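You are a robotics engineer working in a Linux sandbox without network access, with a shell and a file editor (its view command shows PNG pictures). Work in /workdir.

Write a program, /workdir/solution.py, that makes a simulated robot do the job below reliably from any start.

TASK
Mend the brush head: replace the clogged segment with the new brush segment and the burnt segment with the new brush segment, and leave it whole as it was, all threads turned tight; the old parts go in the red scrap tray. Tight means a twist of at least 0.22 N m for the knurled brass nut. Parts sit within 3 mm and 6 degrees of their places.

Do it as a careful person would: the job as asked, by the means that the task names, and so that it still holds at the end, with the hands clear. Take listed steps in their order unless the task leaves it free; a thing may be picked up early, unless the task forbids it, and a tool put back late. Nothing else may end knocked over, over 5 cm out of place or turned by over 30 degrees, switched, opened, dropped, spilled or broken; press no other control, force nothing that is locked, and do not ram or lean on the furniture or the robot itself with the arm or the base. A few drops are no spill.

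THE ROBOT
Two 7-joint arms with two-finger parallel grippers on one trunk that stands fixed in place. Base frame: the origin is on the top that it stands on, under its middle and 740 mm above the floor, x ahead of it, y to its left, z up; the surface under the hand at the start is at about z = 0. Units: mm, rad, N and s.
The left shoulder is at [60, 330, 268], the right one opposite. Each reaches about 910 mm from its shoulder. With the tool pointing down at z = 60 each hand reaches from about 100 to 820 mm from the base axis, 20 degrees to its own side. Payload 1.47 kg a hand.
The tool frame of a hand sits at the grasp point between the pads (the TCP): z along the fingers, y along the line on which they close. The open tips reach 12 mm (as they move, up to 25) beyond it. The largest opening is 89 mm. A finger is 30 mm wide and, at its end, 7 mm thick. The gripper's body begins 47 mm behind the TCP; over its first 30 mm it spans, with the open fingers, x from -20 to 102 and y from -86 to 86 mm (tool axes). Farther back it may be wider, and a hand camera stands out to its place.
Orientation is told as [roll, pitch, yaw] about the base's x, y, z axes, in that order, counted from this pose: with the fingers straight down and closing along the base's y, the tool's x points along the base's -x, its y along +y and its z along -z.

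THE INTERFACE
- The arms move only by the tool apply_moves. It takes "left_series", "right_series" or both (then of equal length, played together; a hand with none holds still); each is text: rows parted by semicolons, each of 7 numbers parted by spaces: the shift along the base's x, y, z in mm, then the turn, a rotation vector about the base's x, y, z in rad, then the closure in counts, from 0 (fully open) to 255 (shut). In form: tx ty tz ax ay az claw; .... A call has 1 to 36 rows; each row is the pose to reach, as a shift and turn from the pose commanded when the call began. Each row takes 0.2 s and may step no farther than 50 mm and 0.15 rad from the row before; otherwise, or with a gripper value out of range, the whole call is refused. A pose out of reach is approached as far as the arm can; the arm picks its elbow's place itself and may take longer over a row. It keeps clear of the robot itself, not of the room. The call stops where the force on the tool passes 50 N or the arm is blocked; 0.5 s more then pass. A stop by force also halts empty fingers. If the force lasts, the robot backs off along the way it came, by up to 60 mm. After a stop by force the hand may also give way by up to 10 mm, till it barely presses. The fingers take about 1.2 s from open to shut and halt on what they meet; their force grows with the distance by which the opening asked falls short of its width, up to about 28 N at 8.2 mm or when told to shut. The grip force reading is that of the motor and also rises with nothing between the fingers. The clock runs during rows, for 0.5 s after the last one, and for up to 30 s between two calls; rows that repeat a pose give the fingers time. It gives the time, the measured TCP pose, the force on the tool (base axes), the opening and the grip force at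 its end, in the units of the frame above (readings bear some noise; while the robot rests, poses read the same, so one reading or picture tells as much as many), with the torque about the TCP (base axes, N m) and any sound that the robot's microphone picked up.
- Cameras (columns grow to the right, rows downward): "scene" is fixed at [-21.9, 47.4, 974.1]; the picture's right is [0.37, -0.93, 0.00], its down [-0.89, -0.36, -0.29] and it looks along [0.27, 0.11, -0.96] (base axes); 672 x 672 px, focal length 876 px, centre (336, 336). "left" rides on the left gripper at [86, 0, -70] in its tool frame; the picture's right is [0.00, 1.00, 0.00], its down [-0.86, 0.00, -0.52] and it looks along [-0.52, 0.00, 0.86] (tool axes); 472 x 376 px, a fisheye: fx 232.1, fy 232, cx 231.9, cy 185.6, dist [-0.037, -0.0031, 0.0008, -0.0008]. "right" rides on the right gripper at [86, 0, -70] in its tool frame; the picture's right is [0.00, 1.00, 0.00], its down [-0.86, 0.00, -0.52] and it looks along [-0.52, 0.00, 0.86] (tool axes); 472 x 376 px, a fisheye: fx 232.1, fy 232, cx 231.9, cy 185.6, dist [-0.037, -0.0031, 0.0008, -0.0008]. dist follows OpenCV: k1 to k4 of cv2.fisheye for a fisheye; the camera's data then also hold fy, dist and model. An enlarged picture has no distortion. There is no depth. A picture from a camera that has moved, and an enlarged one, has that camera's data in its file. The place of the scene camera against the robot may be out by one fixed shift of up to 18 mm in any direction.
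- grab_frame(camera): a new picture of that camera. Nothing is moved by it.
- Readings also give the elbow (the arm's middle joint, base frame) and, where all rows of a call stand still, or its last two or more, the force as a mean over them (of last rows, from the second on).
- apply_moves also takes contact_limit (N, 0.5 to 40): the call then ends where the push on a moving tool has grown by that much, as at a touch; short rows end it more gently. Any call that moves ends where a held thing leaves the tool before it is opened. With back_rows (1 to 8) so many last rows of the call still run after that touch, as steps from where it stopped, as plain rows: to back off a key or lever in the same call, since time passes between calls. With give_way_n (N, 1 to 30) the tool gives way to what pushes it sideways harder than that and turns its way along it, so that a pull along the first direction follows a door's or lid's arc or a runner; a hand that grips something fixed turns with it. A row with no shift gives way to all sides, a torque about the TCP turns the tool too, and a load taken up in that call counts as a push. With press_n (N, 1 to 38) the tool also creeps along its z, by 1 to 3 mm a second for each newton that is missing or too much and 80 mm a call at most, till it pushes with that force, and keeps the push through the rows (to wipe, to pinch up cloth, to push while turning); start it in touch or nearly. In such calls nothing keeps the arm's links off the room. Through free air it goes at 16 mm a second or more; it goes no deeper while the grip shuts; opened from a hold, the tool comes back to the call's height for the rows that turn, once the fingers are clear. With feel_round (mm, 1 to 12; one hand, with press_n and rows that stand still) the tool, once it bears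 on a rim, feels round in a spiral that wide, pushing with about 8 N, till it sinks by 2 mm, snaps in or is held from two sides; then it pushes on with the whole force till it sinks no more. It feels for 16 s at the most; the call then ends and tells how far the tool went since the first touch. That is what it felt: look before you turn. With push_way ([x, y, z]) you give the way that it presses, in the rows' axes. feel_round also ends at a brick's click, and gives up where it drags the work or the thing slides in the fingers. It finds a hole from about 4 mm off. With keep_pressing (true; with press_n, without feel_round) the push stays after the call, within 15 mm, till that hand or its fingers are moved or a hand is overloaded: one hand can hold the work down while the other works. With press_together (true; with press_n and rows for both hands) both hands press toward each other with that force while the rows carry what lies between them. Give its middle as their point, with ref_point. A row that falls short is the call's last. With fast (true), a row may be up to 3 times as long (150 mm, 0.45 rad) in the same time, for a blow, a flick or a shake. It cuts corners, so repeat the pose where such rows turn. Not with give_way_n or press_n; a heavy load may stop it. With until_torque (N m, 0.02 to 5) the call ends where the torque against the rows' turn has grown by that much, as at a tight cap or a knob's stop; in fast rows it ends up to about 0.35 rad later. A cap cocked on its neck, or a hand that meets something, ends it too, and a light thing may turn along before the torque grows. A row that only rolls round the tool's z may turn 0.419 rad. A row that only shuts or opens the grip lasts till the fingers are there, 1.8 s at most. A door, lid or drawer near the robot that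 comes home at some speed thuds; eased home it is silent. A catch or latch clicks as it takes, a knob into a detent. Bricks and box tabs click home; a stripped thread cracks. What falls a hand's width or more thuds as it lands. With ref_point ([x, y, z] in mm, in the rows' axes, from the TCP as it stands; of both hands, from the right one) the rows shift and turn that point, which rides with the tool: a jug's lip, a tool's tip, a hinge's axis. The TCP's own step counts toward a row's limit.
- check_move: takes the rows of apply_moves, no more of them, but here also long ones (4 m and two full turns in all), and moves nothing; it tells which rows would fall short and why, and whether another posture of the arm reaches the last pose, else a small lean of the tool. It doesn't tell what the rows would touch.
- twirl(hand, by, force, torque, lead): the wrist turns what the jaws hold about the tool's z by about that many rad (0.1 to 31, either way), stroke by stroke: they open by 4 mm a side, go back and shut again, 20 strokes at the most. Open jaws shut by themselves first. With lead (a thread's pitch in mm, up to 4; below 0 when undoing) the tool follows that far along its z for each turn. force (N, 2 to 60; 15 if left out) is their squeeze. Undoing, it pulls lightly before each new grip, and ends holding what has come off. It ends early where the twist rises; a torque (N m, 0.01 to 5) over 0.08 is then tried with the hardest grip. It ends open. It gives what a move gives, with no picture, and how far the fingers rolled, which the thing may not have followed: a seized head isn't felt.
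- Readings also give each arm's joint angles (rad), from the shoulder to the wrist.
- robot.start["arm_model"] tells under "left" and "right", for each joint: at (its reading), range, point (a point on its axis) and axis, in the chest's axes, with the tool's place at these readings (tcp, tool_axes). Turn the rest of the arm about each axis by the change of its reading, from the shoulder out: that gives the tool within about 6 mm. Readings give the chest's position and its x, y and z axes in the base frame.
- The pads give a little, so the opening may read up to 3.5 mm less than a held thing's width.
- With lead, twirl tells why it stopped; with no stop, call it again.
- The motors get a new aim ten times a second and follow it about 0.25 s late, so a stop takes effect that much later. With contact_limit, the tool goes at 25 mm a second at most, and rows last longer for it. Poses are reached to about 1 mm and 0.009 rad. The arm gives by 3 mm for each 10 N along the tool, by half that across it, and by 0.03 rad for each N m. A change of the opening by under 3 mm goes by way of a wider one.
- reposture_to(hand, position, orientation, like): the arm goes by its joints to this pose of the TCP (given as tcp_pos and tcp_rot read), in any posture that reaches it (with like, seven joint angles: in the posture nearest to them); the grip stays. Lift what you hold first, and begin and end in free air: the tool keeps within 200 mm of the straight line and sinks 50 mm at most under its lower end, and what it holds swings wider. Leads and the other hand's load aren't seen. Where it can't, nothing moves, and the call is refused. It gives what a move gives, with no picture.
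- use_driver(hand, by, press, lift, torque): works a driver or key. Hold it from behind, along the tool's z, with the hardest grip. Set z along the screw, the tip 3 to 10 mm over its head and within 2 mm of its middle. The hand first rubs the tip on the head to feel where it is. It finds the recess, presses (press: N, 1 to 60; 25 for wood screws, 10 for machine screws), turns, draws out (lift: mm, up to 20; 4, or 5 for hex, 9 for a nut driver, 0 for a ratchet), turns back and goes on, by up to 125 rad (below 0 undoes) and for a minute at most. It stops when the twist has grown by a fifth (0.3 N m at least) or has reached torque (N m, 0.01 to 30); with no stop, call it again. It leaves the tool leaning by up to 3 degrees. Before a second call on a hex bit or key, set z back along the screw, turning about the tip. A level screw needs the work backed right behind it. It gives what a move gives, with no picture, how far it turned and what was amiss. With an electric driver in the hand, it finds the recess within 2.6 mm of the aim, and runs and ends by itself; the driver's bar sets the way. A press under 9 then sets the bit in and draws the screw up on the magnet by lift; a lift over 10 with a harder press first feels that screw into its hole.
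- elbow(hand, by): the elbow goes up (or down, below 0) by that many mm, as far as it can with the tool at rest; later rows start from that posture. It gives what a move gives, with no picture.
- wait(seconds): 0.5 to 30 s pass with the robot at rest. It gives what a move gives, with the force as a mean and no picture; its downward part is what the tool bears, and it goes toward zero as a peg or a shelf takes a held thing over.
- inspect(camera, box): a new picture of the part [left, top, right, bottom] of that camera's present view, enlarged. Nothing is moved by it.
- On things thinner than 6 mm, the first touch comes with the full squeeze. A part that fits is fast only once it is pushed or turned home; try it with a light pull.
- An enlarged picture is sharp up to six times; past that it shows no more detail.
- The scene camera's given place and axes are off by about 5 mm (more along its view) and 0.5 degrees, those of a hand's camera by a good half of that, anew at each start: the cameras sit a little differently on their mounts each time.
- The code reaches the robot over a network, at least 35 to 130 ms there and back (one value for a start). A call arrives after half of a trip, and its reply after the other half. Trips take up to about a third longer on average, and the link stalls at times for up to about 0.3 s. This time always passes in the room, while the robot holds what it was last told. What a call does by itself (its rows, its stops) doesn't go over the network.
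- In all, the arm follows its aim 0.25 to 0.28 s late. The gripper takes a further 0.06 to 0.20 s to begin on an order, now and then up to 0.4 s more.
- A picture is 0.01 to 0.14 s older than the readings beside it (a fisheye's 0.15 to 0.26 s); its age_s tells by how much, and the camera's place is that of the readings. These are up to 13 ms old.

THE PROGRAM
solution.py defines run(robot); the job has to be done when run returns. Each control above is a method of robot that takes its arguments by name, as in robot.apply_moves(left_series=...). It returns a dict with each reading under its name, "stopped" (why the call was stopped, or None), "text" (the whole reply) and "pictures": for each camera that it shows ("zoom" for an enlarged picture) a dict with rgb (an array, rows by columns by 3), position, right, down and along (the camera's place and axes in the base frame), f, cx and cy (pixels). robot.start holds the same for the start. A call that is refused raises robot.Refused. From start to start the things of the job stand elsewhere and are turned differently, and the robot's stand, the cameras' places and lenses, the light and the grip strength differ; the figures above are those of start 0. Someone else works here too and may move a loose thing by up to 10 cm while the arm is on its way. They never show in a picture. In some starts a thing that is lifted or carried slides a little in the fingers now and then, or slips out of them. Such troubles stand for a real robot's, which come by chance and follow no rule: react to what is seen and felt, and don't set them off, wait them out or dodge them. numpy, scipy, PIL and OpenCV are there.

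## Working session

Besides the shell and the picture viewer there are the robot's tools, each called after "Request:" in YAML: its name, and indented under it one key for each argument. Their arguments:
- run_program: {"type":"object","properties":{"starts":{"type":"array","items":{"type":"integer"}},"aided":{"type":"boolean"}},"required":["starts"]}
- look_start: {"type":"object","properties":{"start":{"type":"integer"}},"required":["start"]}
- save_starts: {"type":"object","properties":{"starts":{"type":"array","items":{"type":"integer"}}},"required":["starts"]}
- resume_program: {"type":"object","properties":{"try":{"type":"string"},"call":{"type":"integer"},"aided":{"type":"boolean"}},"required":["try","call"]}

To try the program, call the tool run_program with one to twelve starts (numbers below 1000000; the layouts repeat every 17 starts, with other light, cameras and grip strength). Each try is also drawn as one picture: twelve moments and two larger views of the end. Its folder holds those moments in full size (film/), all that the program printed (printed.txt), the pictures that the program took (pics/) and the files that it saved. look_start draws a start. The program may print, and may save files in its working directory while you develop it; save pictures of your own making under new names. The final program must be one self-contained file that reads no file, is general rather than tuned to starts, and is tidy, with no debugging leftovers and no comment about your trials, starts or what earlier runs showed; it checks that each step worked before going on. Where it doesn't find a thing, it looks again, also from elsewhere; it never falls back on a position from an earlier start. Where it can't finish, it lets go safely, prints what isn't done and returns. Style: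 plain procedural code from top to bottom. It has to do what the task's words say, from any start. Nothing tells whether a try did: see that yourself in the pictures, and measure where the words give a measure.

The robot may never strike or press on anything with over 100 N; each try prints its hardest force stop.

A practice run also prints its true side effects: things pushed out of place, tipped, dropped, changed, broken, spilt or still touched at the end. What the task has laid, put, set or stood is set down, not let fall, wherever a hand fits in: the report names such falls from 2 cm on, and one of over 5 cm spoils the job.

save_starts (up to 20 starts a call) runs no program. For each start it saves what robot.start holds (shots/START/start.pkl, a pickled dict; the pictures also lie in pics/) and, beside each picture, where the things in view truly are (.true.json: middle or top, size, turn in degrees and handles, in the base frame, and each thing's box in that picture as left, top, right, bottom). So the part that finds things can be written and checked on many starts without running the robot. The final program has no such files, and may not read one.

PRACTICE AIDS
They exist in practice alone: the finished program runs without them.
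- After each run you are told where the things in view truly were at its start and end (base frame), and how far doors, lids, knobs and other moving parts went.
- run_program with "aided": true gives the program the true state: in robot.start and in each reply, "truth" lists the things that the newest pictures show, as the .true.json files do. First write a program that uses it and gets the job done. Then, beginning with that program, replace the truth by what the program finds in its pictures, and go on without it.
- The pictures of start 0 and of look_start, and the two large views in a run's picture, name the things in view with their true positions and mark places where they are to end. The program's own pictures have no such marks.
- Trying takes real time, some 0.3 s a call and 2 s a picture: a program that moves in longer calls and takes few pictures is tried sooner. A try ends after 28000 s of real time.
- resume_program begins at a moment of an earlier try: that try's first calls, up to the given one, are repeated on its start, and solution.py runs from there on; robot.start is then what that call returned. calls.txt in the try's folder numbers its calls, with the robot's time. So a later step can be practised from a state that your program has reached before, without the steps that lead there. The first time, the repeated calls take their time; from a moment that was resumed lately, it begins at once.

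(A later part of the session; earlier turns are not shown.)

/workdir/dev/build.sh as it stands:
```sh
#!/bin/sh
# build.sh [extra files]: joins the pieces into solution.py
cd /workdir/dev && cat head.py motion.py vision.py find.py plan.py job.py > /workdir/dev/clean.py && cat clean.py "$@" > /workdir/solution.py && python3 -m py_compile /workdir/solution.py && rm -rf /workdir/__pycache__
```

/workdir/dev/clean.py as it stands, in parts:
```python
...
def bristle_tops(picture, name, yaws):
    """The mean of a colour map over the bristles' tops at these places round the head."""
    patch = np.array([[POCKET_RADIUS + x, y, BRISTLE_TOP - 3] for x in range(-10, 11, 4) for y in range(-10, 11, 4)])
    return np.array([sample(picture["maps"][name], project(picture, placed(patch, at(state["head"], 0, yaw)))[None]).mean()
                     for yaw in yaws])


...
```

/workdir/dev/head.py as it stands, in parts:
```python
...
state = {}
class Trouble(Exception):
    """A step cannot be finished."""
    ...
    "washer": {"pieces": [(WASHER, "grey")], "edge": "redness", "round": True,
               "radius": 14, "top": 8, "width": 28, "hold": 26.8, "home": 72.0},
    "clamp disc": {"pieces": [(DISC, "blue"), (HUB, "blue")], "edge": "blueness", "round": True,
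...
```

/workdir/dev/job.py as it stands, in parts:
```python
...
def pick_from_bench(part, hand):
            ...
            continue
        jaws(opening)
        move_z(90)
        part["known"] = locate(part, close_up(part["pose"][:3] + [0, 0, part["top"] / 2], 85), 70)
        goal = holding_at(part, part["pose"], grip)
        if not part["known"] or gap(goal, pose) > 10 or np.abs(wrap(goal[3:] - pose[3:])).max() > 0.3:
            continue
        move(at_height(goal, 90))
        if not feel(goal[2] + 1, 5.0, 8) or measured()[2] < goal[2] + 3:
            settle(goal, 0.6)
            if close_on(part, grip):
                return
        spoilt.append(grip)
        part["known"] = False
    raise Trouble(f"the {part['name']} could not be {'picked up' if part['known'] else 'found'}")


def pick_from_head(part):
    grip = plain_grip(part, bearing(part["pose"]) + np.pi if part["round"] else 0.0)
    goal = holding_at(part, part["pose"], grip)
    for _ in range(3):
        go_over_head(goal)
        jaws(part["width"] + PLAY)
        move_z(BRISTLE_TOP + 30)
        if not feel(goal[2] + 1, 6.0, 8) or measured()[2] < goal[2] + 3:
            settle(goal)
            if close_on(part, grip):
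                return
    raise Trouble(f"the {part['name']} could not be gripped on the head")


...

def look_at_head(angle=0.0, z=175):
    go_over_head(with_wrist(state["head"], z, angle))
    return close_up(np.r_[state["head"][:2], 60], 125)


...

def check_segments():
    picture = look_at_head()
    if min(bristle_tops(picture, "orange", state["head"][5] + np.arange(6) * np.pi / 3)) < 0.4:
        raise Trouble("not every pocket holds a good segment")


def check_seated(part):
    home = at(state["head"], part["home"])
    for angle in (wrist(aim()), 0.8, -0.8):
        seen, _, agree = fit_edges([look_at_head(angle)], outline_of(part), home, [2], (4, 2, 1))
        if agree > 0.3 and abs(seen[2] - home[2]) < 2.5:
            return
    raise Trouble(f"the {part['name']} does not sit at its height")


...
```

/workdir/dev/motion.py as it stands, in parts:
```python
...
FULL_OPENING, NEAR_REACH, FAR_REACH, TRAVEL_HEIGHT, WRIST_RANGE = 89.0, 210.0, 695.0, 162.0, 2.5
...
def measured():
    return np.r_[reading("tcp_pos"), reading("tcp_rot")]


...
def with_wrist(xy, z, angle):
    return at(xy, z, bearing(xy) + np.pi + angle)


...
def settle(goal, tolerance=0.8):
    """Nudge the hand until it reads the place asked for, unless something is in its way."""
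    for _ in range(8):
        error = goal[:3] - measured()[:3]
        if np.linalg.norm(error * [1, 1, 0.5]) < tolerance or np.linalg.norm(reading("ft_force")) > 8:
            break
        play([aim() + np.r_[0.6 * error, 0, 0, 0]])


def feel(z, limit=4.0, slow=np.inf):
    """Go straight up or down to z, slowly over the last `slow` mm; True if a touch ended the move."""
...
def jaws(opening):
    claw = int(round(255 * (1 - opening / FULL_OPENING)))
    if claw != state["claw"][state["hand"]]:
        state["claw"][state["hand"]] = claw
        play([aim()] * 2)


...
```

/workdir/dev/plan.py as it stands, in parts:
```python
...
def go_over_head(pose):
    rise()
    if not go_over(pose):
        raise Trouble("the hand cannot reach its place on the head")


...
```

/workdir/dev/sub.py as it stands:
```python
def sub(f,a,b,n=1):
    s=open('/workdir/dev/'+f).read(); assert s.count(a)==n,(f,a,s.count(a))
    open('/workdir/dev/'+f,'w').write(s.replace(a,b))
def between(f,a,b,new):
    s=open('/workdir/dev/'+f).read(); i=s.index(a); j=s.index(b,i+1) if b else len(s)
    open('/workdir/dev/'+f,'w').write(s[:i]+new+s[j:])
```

```bash
cd /workdir; cat dev/lg.sh dev/off.py dev/pk.py dev/sub.py; ls runs | tail -20
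```

```text
#!/bin/sh
# lg.sh run [from time] [to time]
awk -v a=${2:-0} -v b=${3:-99999} '$1>=a && $1<=b' /workdir/runs/$1/log.txt | grep -vE " pic |< lower|< lay_aside|match|> lower" | sed 's/| 0.00 0.00/|/g; s/| -0.00 0.00/|/g; s/| 0.00 -0.00/|/g; s/| -0.00 -0.00/|/g' | cut -c1-${W:-200}
import sys,glob,pickle,time
sys.path.insert(0,'/workdir/dev')
from pk import montage
exec(open('/workdir/dev/clean.py').read())
state.update(empty=[],way_out=[],mount={'left':np.zeros(6),'right':np.zeros(6)},parts=[],held=None)
np.set_printoptions(precision=2,suppress=True,linewidth=160)
R='/workdir/runs/'
def load(f):
    d=pickle.load(open(f,'rb')); h=d['hand'] if d['pic']['rgb'].shape[0]!=672 else None
    state['reply']={f'{h}_tcp_pos':d['pose'][:3],f'{h}_tcp_rot':d['pose'][3:],f'{h}_opening':d['op']}
    if 'mount' in d: state['mount']=d['mount']
    if d.get('head') is not None: state['head']=d['head']
    p=prepared(d['pic'],h); p.update(tcp=d['pose'],truth=d.get('truth') or [],file=f,op=d['op']); return p
def L(run,n): return load(glob.glob(R+f'{run}/s{n:03d}*')[0])
def tr(p,name): return [t for t in p['truth'] if name in t['name'] and 'centre' in t]
def draw(p,model,pose,S=2,mount=None,found=True):
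    im=cv2.resize(p['rgb'],None,fx=S,fy=S,interpolation=cv2.INTER_CUBIC)
    for piece in model:
        c=cv2.convexHull(project(p,placed(piece[0],pose),mount).astype(np.float32))
        cv2.polylines(im,[np.round((c*S-.5)*16).astype(np.int32)],True,(0,255,255),1,cv2.LINE_AA,4)
        if found and len(piece)==3:
            pts,pix,n,w=edges_of(p,*piece,pose,1.5,mount)
            for a,b in zip(pix,w):
                if b>0.2: cv2.circle(im,tuple(np.round(a*S-.5).astype(int)),1,(255,0,255),-1)
    return im
def classes(p):
    m=p['maps']; col=dict(mat=(0,120,0),red=(255,0,0),orange=(255,130,0),brass=(255,255,0),blue=(0,0,255),dark=(60,60,60))
    im=sum(m[k][...,None]*np.array(v) for k,v in col.items())+(m['grey']-m['dark'])[...,None]*220
    return np.clip(im,0,255).astype(np.uint8)
import sys,pickle,glob,os,numpy as np
from PIL import Image, ImageDraw
def montage(ims,labels,cols,W=0):
    ims=[Image.fromarray(np.asarray(i,np.uint8)) for i in ims]
    if W: ims=[i.resize((W,int(i.height*W/i.width)),Image.LANCZOS) for i in ims]
    w=max(i.width for i in ims); h=max(i.height for i in ims)
    m=Image.new('RGB',(w*cols,h*((len(ims)+cols-1)//cols)))
    for k,(i,l) in enumerate(zip(ims,labels)):
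        ImageDraw.Draw(i).text((3,3),l,fill=(255,255,0)); m.paste(i,(w*(k%cols),h*(k//cols)))
    return m
if __name__=='__main__':
    out,cols=sys.argv[1],int(sys.argv[2]); fs=sys.argv[3:]
    montage([pickle.load(open(f,'rb'))['pic']['rgb'] for f in fs],[f.split('/')[-2][:3]+' '+os.path.basename(f)[:-4] for f in fs],cols,int(os.environ.get('W',0))).save(out)
def sub(f,a,b,n=1):
    s=open('/workdir/dev/'+f).read(); assert s.count(a)==n,(f,a,s.count(a))
    open('/workdir/dev/'+f,'w').write(s.replace(a,b))
def between(f,a,b,new):
    s=open('/workdir/dev/'+f).read(); i=s.index(a); j=s.index(b,i+1) if b else len(s)
    open('/workdir/dev/'+f,'w').write(s[:i]+new+s[j:])
016_start6
017_start12
017_start15
017_start2
018_start6
019_start0
019_start12
019_start15
019_start7
020_start0
020_start15
020_start7
021_start17
021_start19
021_start20
021_start21
021_start24
021_start25
021_start29
021_start32
```

```bash
cd /workdir && for r in runs/021_start17 runs/021_start25; do echo == $r; cat $r/printed.txt; awk '$1>60' $r/log.txt | cut -c1-260 | grep -v ' match ' | head -70; done
```

```text
== runs/021_start17
the washer slipped out of the fingers
Stopped: the right hand was stopped on its way: out of reach. Not done: take off nut, washer and clamp disc; replace the clogged segment; replace the burnt segment; put disc, washer and nut back and turn the nut tight; put the old segments in the scrap tray.
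sim time 352
   68  close_on brass nut True op 33.90 [265.0 249.9 108.2 | 0.00 -0.00 1.88] wrist -2.50
   71  turn_nut 5.00 -> None z 82.39 tq -0.04 F [0.0, -2.9, -0.6] wrist 2.50
   77  close_on brass nut True op 32.80 [265.1 250.4 110.2 | 0.00 0.00 1.87] wrist -2.50
   81  turn_nut 5.00 -> None z 83.58 tq -0.04 F [-0.5, 1.4, -3.2] wrist 2.50
   88  close_on brass nut True op 33.80 [265.3 249.4 111.1 | 0.00 0.00 1.87] wrist -2.50
   91  turn_nut 5.00 -> None z 84.77 tq 0.01 F [0.4, -1.0, -0.4] wrist 2.50
   98  close_on brass nut True op 33.40 [265.1 250.2 112.5 | 0.00 -0.00 1.87] wrist -2.50
  101  turn_nut 5.00 -> None z 85.97 tq -0.03 F [-2.0, -3.4, 0.4] wrist 2.50
  108  close_on brass nut True op 33.90 [264.7 250.5 113.9 | 0.00 0.00 1.87] wrist -2.50
  112  turn_nut 5.00 -> None z 87.16 tq 0.03 F [0.9, -0.3, 0.3] wrist 2.50
  113  feel 119.66 6.00 -> True z 115.20 F [1.1, -0.7, 0.3] op 33.90
  122  close_on brass nut True op 33.60 [264.8 250.5 114.7 | 0.00 -0.00 1.88] wrist -2.50
  125  turn_nut 5.00 -> None z 88.36 tq 0.01 F [0.7, -3.3, 1.6] wrist 2.50
  126  feel 121.37 6.00 -> True z 115.80 F [0.8, -2.1, -1.0] op 33.10
  134  close_on brass nut True op 33.70 [265.1 249.9 116.6 | 0.01 0.00 1.87] wrist -2.50
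  137  turn_nut 5.00 -> None z 89.55 tq 0.02 F [0.9, -2.5, 0.2] wrist 2.50
  138  feel 122.05 6.00 -> False z 123.60 F [1.2, 0.6, 0.2] op 33.70
  138 > lay_aside brass nut right
  143  go_to_best 96 -> [209.0 90.1 27.5 | 0.00 0.00 0.52] wrist 2.4 span 446
  143  > lower brass nut [209.0 90.1 0.0 | 0.00 0.00 0.52] bench
  150   feel 19.50 4.00 24 -> True z 28.50 F [1.1, 0.1, 0.9] op 33.70
  154   let_go brass nut bench [209.0 90.1 0.0 | 0.00 0.00 0.52]
  154  < lower True
  154 < lay_aside True
  154 > pick_from_head washer
  167  feel 99.80 6.00 8 -> False z 99.80 F [-0.4, 0.2, -0.4] op 40.90
  170  close_on washer True op 26.00 [264.9 250.6 99.9 | 0.00 -0.00 -1.91] wrist 0.00
  170 > lay_aside washer right
  170  REPLY apply_moves {} stopped= stopped in row 7 (right hand): the held thing left the tool; the commanded pose is now the measured one | 
  172  ! go_to_best Dropped the washer slipped out of the fingers
  172 ! lay_aside Dropped the washer slipped out of the fingers
  175 > pick_from_bench washer right
  175  > search washer
  179   go_to_best 24 -> [264.4 250.7 170.0 | 0.00 0.00 -1.91] wrist 0.0 span 616
  179   pic 6 search
  179   locate washer False [264.4 250.7 0.0 | 0.00 0.00 0.00] TRUE-err [40.4, 2.7] z62.0 dyaw 125.0
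  179   pic 7 search
  179   locate washer False [264.4 250.7 0.0 | 0.00 0.00 0.00] TRUE-err [40.4, 2.7] z62.0 dyaw 125.0
  187   go_to_best 24 -> [264.4 250.7 260.0 | 0.00 0.00 2.02] wrist -2.4 span 616
  187   pic 8 search
  187   locate washer False [264.4 250.7 0.0 | 0.00 0.00 0.00] TRUE-err [40.4, 2.7] z62.0 dyaw 125.0
  193   go_to_best 24 -> [264.4 250.7 380.0 | 0.00 0.00 -2.69] wrist -0.8 span 616
  193   pic 9 search
  193   locate washer False [264.4 250.7 0.0 | 0.00 0.00 0.00] TRUE-err [40.4, 2.7] z62.0 dyaw 125.0
  204   go_to_best 24 -> [264.4 250.7 380.0 | 0.00 0.00 0.45] wrist 2.4 span 616
  204   pic 10 search
  204   locate washer False [264.4 250.7 0.0 | 0.00 0.00 0.00] TRUE-err [40.4, 2.7] z62.0 dyaw 125.0
  204  < search False
  204  > take_turn left
  215  > search washer
  219   go_to_best 24 -> [264.4 250.7 170.0 | 0.00 0.00 1.20] wrist -1.6 span 219
  219   pic 11 search
  219   locate washer False [264.4 250.7 0.0 | 0.00 0.00 0.00] TRUE-err [40.4, 2.7] z62.0 dyaw 125.0
  219   pic 12 search
  219   locate washer False [264.4 250.7 0.0 | 0.00 0.00 0.00] TRUE-err [40.4, 2.7] z62.0 dyaw 125.0
  229   go_to_best 24 -> [264.4 250.7 260.0 | 0.00 0.00 4.34] wrist 1.6 span 219
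  229   pic 13 search
  229   locate washer False [264.4 250.7 0.0 | 0.00 0.00 0.00] TRUE-err [40.4, 2.7] z62.0 dyaw 125.0
  233   go_to_best 24 -> [264.4 250.7 380.0 | 0.00 0.00 5.13] wrist 2.4 span 219
  233   pic 14 search
  233   locate washer False [264.4 250.7 0.0 | 0.00 0.00 0.00] TRUE-err [40.4, 2.7] z62.0 dyaw 125.0
  244   go_to_best 24 -> [264.4 250.7 380.0 | 0.00 0.00 8.27] wrist -0.8 span 219
  244   pic 15 search
  244   locate washer False [264.4 250.7 0.0 | 0.00 0.00 0.00] TRUE-err [40.4, 2.7] z62.0 dyaw 125.0
  244  < search False
  244  > take_turn right
  251  > search washer
  255   go_to_best 24 -> [264.4 250.7 170.0 | 0.00 0.00 2.80] wrist -1.6 span 616
  255   pic 16 search
  255   locate washer False [264.4 250.7 0.0 | 0.00 0.00 0.00] TRUE-err [40.4, 2.7] z62.0 dyaw 125.0
== runs/021_start25
the washer slipped out of the fingers
Stopped: the right hand was stopped on its way: out of reach. Not done: take off nut, washer and clamp disc; replace the clogged segment; replace the burnt segment; put disc, washer and nut back and turn the nut tight; put the old segments in the scrap tray.
The hand could not be lifted clear: the right hand was stopped on its way: out of reach
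sim time 237
   64  close_on brass nut True op 33.50 [292.8 -10.4 109.0 | 0.00 0.00 -0.33] wrist -2.50
   67  turn_nut 5.00 -> None z 82.39 tq -0.01 F [1.3, 3.0, 0.6] wrist 2.50
   74  close_on brass nut True op 33.40 [292.6 -10.4 109.8 | 0.00 0.00 -0.33] wrist -2.50
   77  turn_nut 5.00 -> None z 83.58 tq -0.03 F [2.1, 2.4, 0.6] wrist 2.50
   83  close_on brass nut True op 33.80 [292.4 -10.4 110.8 | 0.00 0.00 -0.33] wrist -2.50
   87  turn_nut 5.00 -> None z 84.77 tq -0.01 F [2.8, 3.3, -0.4] wrist 2.50
   94  close_on brass nut True op 33.10 [293.1 -10.4 111.0 | 0.00 0.00 -0.33] wrist -2.50
   97  turn_nut 5.00 -> None z 85.97 tq -0.03 F [3.3, 1.6, -1.3] wrist 2.50
  103  close_on brass nut True op 33.90 [292.8 -10.4 114.0 | 0.00 0.00 -0.33] wrist -2.50
  107  turn_nut 5.00 -> None z 87.16 tq 0.00 F [2.7, 4.6, 3.7] wrist 2.50
  108  feel 119.66 6.00 -> True z 115.60 F [1.5, 3.8, 1.3] op 33.90
  116  close_on brass nut True op 32.90 [292.9 -10.5 114.4 | 0.00 0.00 -0.33] wrist -2.50
  120  turn_nut 5.00 -> None z 88.36 tq -0.05 F [2.0, 4.7, 1.4] wrist 2.50
  121  feel 120.86 6.00 -> True z 115.70 F [1.7, 3.5, 0.4] op 32.90
  130  close_on brass nut True op 34.00 [292.0 -10.2 116.1 | 0.00 -0.00 -0.33] wrist -2.50
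  133  turn_nut 5.00 -> None z 89.55 tq -0.01 F [2.0, 4.6, 1.7] wrist 2.50
  134  feel 121.90 6.00 -> False z 121.70 F [-0.7, 0.6, -0.4] op 34.00
  134 > lay_aside brass nut left
  139  go_to_best 96 -> [268.6 141.0 27.5 | 0.00 0.00 -2.09] wrist 1.8 span 282
  139  > lower brass nut [268.6 141.0 0.0 | 0.00 0.00 -2.09] bench
  146   feel 19.50 4.00 24 -> True z 27.90 F [0.5, 0.2, 1.1] op 34.00
  150   let_go brass nut bench [268.6 141.0 0.0 | 0.00 0.00 -2.09]
  150  < lower True
  150 < lay_aside True
  150 > pick_from_head washer
  162  feel 99.80 6.00 8 -> False z 99.60 F [-0.4, 0.4, 0.2] op 40.70
  163  close_on washer True op 27.30 [292.7 -10.4 99.7 | 0.00 0.00 2.16] wrist -0.01
  163 > lay_aside washer left
  163  REPLY apply_moves {} stopped= stopped in row 8 (left hand): the held thing left the tool; the commanded pose is now the measured one | 
  165  ! go_to_best Dropped the washer slipped out of the fingers
  165 ! lay_aside Dropped the washer slipped out of the fingers
  169 > pick_from_bench washer left
  169  > search washer
  172   go_to_best 24 -> [293.2 -11.1 170.0 | 0.00 0.00 2.16] wrist -0.0 span 413
  172   pic 6 search
  172   locate washer False [293.2 -11.1 0.0 | 0.00 0.00 0.00] TRUE-err [-0.8, -1.1] z76.0 dyaw 127.0
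  172   pic 7 search
  172   locate washer False [293.2 -11.1 0.0 | 0.00 0.00 0.00] TRUE-err [-0.8, -1.1] z76.0 dyaw 127.0
  180   go_to_best 24 -> [293.2 -11.1 260.0 | 0.00 0.00 4.52] wrist 2.3 span 413
  180   pic 8 search
  180   locate washer False [293.2 -11.1 0.0 | 0.00 0.00 0.00] TRUE-err [-0.8, -1.1] z76.0 dyaw 127.0
  194   go_to_best 24 -> [293.2 -11.1 380.0 | 0.00 0.00 6.09] wrist -2.4 span 413
  194   pic 9 search
  194   locate washer False [293.2 -11.1 0.0 | 0.00 0.00 0.00] TRUE-err [-0.8, -1.1] z76.0 dyaw 127.0
  205   go_to_best 24 -> [293.2 -11.1 380.0 | 0.00 0.00 2.95] wrist 0.8 span 413
  205   pic 10 search
  205   locate washer False [293.2 -11.1 0.0 | 0.00 0.00 0.00] TRUE-err [-0.8, -1.1] z76.0 dyaw 127.0
  205  < search False
  205  > take_turn right
  209  > search washer
  213   go_to_best 24 -> [293.2 -11.1 170.0 | 0.00 0.00 2.51] wrist -1.6 span 395
  213   pic 11 search
  213   locate washer False [293.2 -11.1 0.0 | 0.00 0.00 0.00] TRUE-err [-0.8, -1.1] z76.0 dyaw 127.0
  213   pic 12 search
  213   locate washer False [293.2 -11.1 0.0 | 0.00 0.00 0.00] TRUE-err [-0.8, -1.1] z76.0 dyaw 127.0
  223   go_to_best 24 -> [293.2 -11.1 260.0 | 0.00 0.00 5.65] wrist 1.6 span 395
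  223   pic 13 search
  223   fit_edges redness [162.9 -50.8 0.0 | 0.00 0.00 0.00] -> [162.7 -52.5 0.0 | 0.00 0.00 0.00] agree 0.39 
  223   locate washer True [162.7 -52.5 0.0 | 0.00 0.00 0.00] TRUE-err [-131.3, -42.5] z76.0 dyaw 127.0
  226   go_to_best 24 -> [162.7 -52.5 170.0 | 0.00 0.00 5.65] wrist 1.3 span 296
  226   pic 14 search
  226   locate washer False [162.7 -52.5 0.0 | 0.00 0.00 0.00] TRUE-err [-131.3, -42.5] z76.0 dyaw 127.0
  230   go_to_best 24 -> [162.7 -52.5 380.0 | 0.00 0.00 6.44] wrist 2.1 span 296
  230   pic 15 search
  230   fit_edges redness [168.7 105.0 0.0 | 0.00 0.00 0.00] -> [170.0 106.7 0.0 | 0.00 0.00 0.00] agree 0.66 
  230   locate washer True [170.0 106.7 0.0 | 0.00 0.00 0.00] TRUE-err [-124.0, 116.7] z76.0 dyaw 127.0
  234   go_to_best 24 -> [170.0 106.7 170.0 | 0.00 0.00 6.44] wrist 2.0 span 450
  234   pic 16 search
  234   fit_edges redness [168.6 100.9 0.0 | 0.00 0.00 0.00] -> [172.5 100.7 0.0 | 0.00 0.00 0.00] agree 0.17 
  234   locate washer True [172.5 100.7 0.0 | 0.00 0.00 0.00] TRUE-err [-121.5, 110.7] z76.0 dyaw 127.0
```

```bash
cd /workdir && ls runs/021_start17 | head -20; ls runs/021_start17/film | head -20; tail -12 runs/021_start17/log.txt | cut -c1-300; tail -22 runs/021_start25/log.txt | cut -c1-300; W=400 python3 dev/pk.py pics/a.png 4 runs/021_start17/s00[3-8]_*.pkl runs/021_start25/s01[35]_*.pkl
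```

```text
calls.txt
film
film.png
log.txt
pics
printed.txt
s001_survey.pkl
s002_survey.pkl
s003_survey.pkl
s004_survey.pkl
s005_survey.pkl
s006_search.pkl
s007_search.pkl
s008_search.pkl
s009_search.pkl
s010_search.pkl
s011_search.pkl
s012_search.pkl
s013_search.pkl
s014_search.pkl
00_0s.png
01_20s.png
02_46s.png
03_66s.png
04_86s.png
05_107s.png
06_134s.png
07_162s.png
08_201s.png
09_241s.png
10_306s.png
11_352s.png
  347   check_move: right hand would fall short: row 17.., 28 (row 17: the arm is stretched; short by 13.0 mm and 0.0 rad; no clear posture reaches th
  347   check_move: right hand would fall short: row 2.., 14 (row 2: the arm would meet the other arm; short by 3.0 mm and 0.087 rad; no clear posture
  347   check_move: right hand would fall short: row 18.., 28 (row 18: the arm would meet the other arm; short by 28.0 mm and 0.0 rad; no clear postur
  347   check_move: right hand would fall short: row 7.., 14 (row 7: the arm is stretched; short by 13.0 mm and 0.105 rad; no clear posture reaches th
  347   check_move: right hand would fall short: row 18.., 28 (row 18: the arm is stretched; short by 7.0 mm and 0.0 rad; no clear posture reaches the
  347   check_move: right hand would fall short: row 2.., 14 (row 2: the arm would meet the other arm; short by 8.0 mm and 0.192 rad; no clear posture
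  347   check_move: right hand would fall short: row 17.., 28 (row 17: the arm would meet the other arm; short by 22.0 mm and 0.0 rad; no clear postur
  347   REPLY apply_moves {} stopped= None | 
  352   ! go_to_best Trouble the right hand was stopped on its way: out of reach
  352  ! search Trouble the right hand was stopped on its way: out of reach
  352 ! pick_from_bench Trouble the right hand was stopped on its way: out of reach
  352 > stand_back
  226   match [161.4, -45.5] -> [159.4 -50.5 0.0 | 0.00 0.00 0.00] 0.29
  226   match [145.7, -74.0] -> [154.7 -58.0 0.0 | 0.00 0.00 0.00] 0.04
  226   locate washer False [162.7 -52.5 0.0 | 0.00 0.00 0.00] TRUE-err [-131.3, -42.5] z76.0 dyaw 127.0
  230   go_to_best 24 -> [162.7 -52.5 380.0 | 0.00 0.00 6.44] wrist 2.1 span 296
  230   pic 15 search
  230   match [59.1, 39.4] -> [43.1 23.4 0.0 | 0.00 0.00 0.00] -0.00
  230   match [166.7, 103.0] -> [168.7 105.0 0.0 | 0.00 0.00 0.00] 0.60
  230   fit_edges redness [168.7 105.0 0.0 | 0.00 0.00 0.00] -> [170.0 106.7 0.0 | 0.00 0.00 0.00] agree 0.66 
  230   locate washer True [170.0 106.7 0.0 | 0.00 0.00 0.00] TRUE-err [-124.0, 116.7] z76.0 dyaw 127.0
  234   go_to_best 24 -> [170.0 106.7 170.0 | 0.00 0.00 6.44] wrist 2.0 span 450
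  234   pic 16 search
  234   match [163.6, 101.9] -> [168.6 100.9 0.0 | 0.00 0.00 0.00] 0.51
  234   fit_edges redness [168.6 100.9 0.0 | 0.00 0.00 0.00] -> [172.5 100.7 0.0 | 0.00 0.00 0.00] agree 0.17 
  234   locate washer True [172.5 100.7 0.0 | 0.00 0.00 0.00] TRUE-err [-121.5, 110.7] z76.0 dyaw 127.0
  234  < search True
  234  go_to_best 12 -> None 
  234  > take_turn left
  234   REPLY apply_moves {} stopped= None | 
  236  ! take_turn Trouble the right hand was stopped on its way: out of reach
  236 ! pick_from_bench Trouble the right hand was stopped on its way: out of reach
  236 > stand_back
  236  REPLY apply_moves {} stopped= None | 
```

View /workdir/pics/a.png

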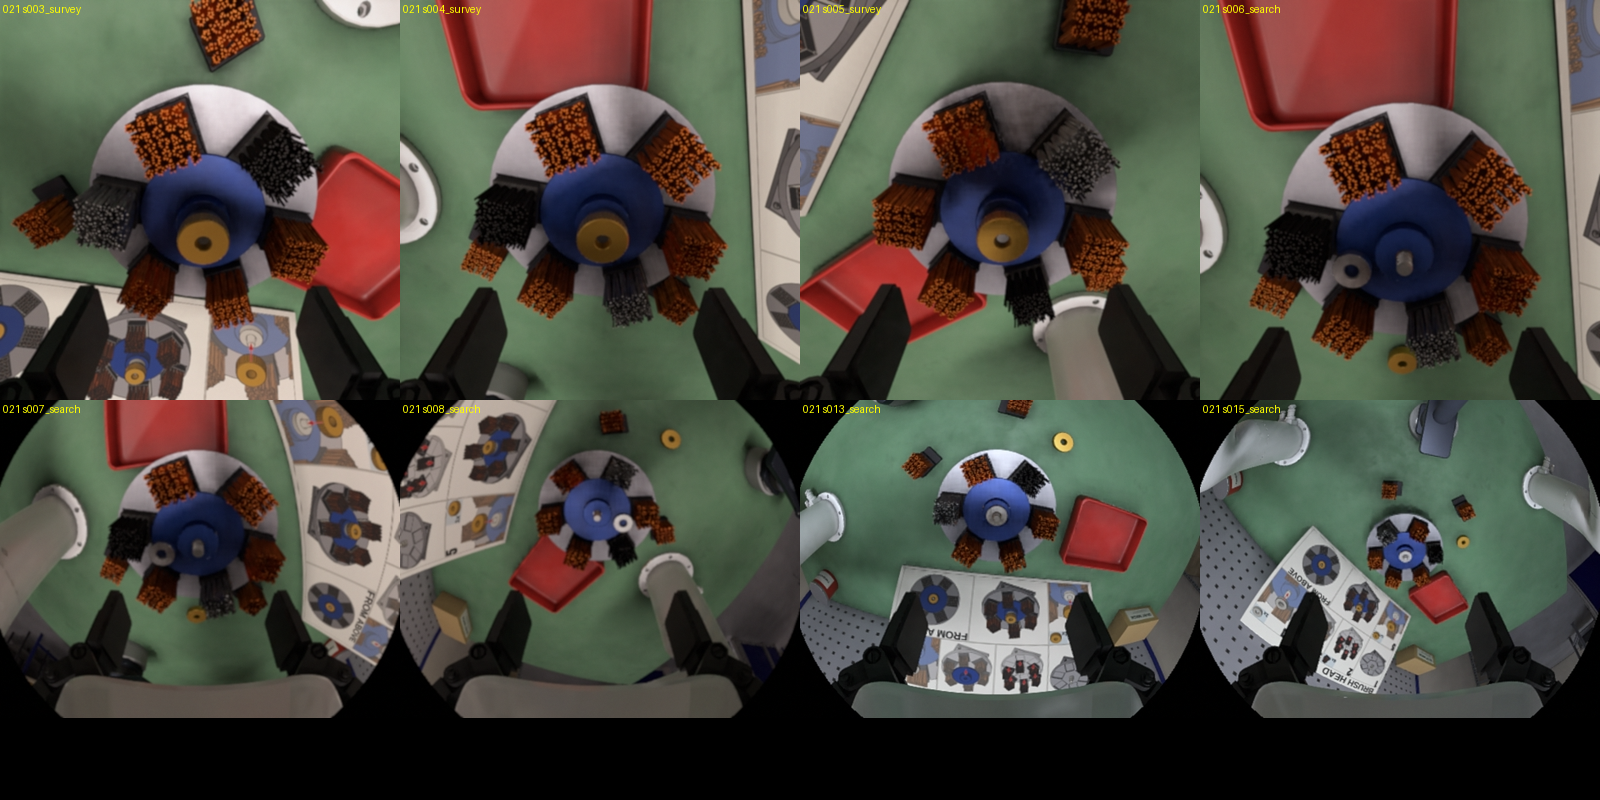

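```bash
cd /workdir/dev && python3 - <<'E'
from sub import *
sub('job.py','''def look_at_head(angle=0.0, z=175):
    go_over_head(with_wrist(state["head"], z, angle))
''','''def look_at_head(angle=0.0, z=175):
    go_over_head(with_wrist(state["head"], z, angle))
    jaws(FULL_OPENING)
''')
between('job.py','def check_segments():','def check_seated','''def check_segments():
    yaws, orange = state["head"][5] + np.arange(6) * np.pi / 3, np.zeros(6)
    for angle in (0.0, 1.5, -1.5):
        orange = np.maximum(orange, bristle_tops(look_at_head(angle), "orange", yaws))
        if orange.min() > 0.4:
            return
    raise Trouble("not every pocket holds a good segment")


''')
sub('motion.py','np.linalg.norm(error * [1, 1, 0.5]) < tolerance','np.linalg.norm(error * [1, 1, 0.8]) < tolerance')
sub('head.py','"hold": 26.8, "home": 72.0','"hold": 26.3, "home": 72.0')
sub('job.py','''        if not feel(goal[2] + 1, 6.0, 8) or measured()[2] < goal[2] + 3:
            settle(goal)''','''        if not feel(goal[2] + 0.5, 6.0, 8) or measured()[2] < goal[2] + 3:
            settle(goal, 0.6)''')
sub('job.py','if not feel(goal[2] + 1, 5.0, 8) or','if not feel(goal[2] + 0.5, 5.0, 8) or')
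E
./build.sh debug.py
```

```text
(no output)
```

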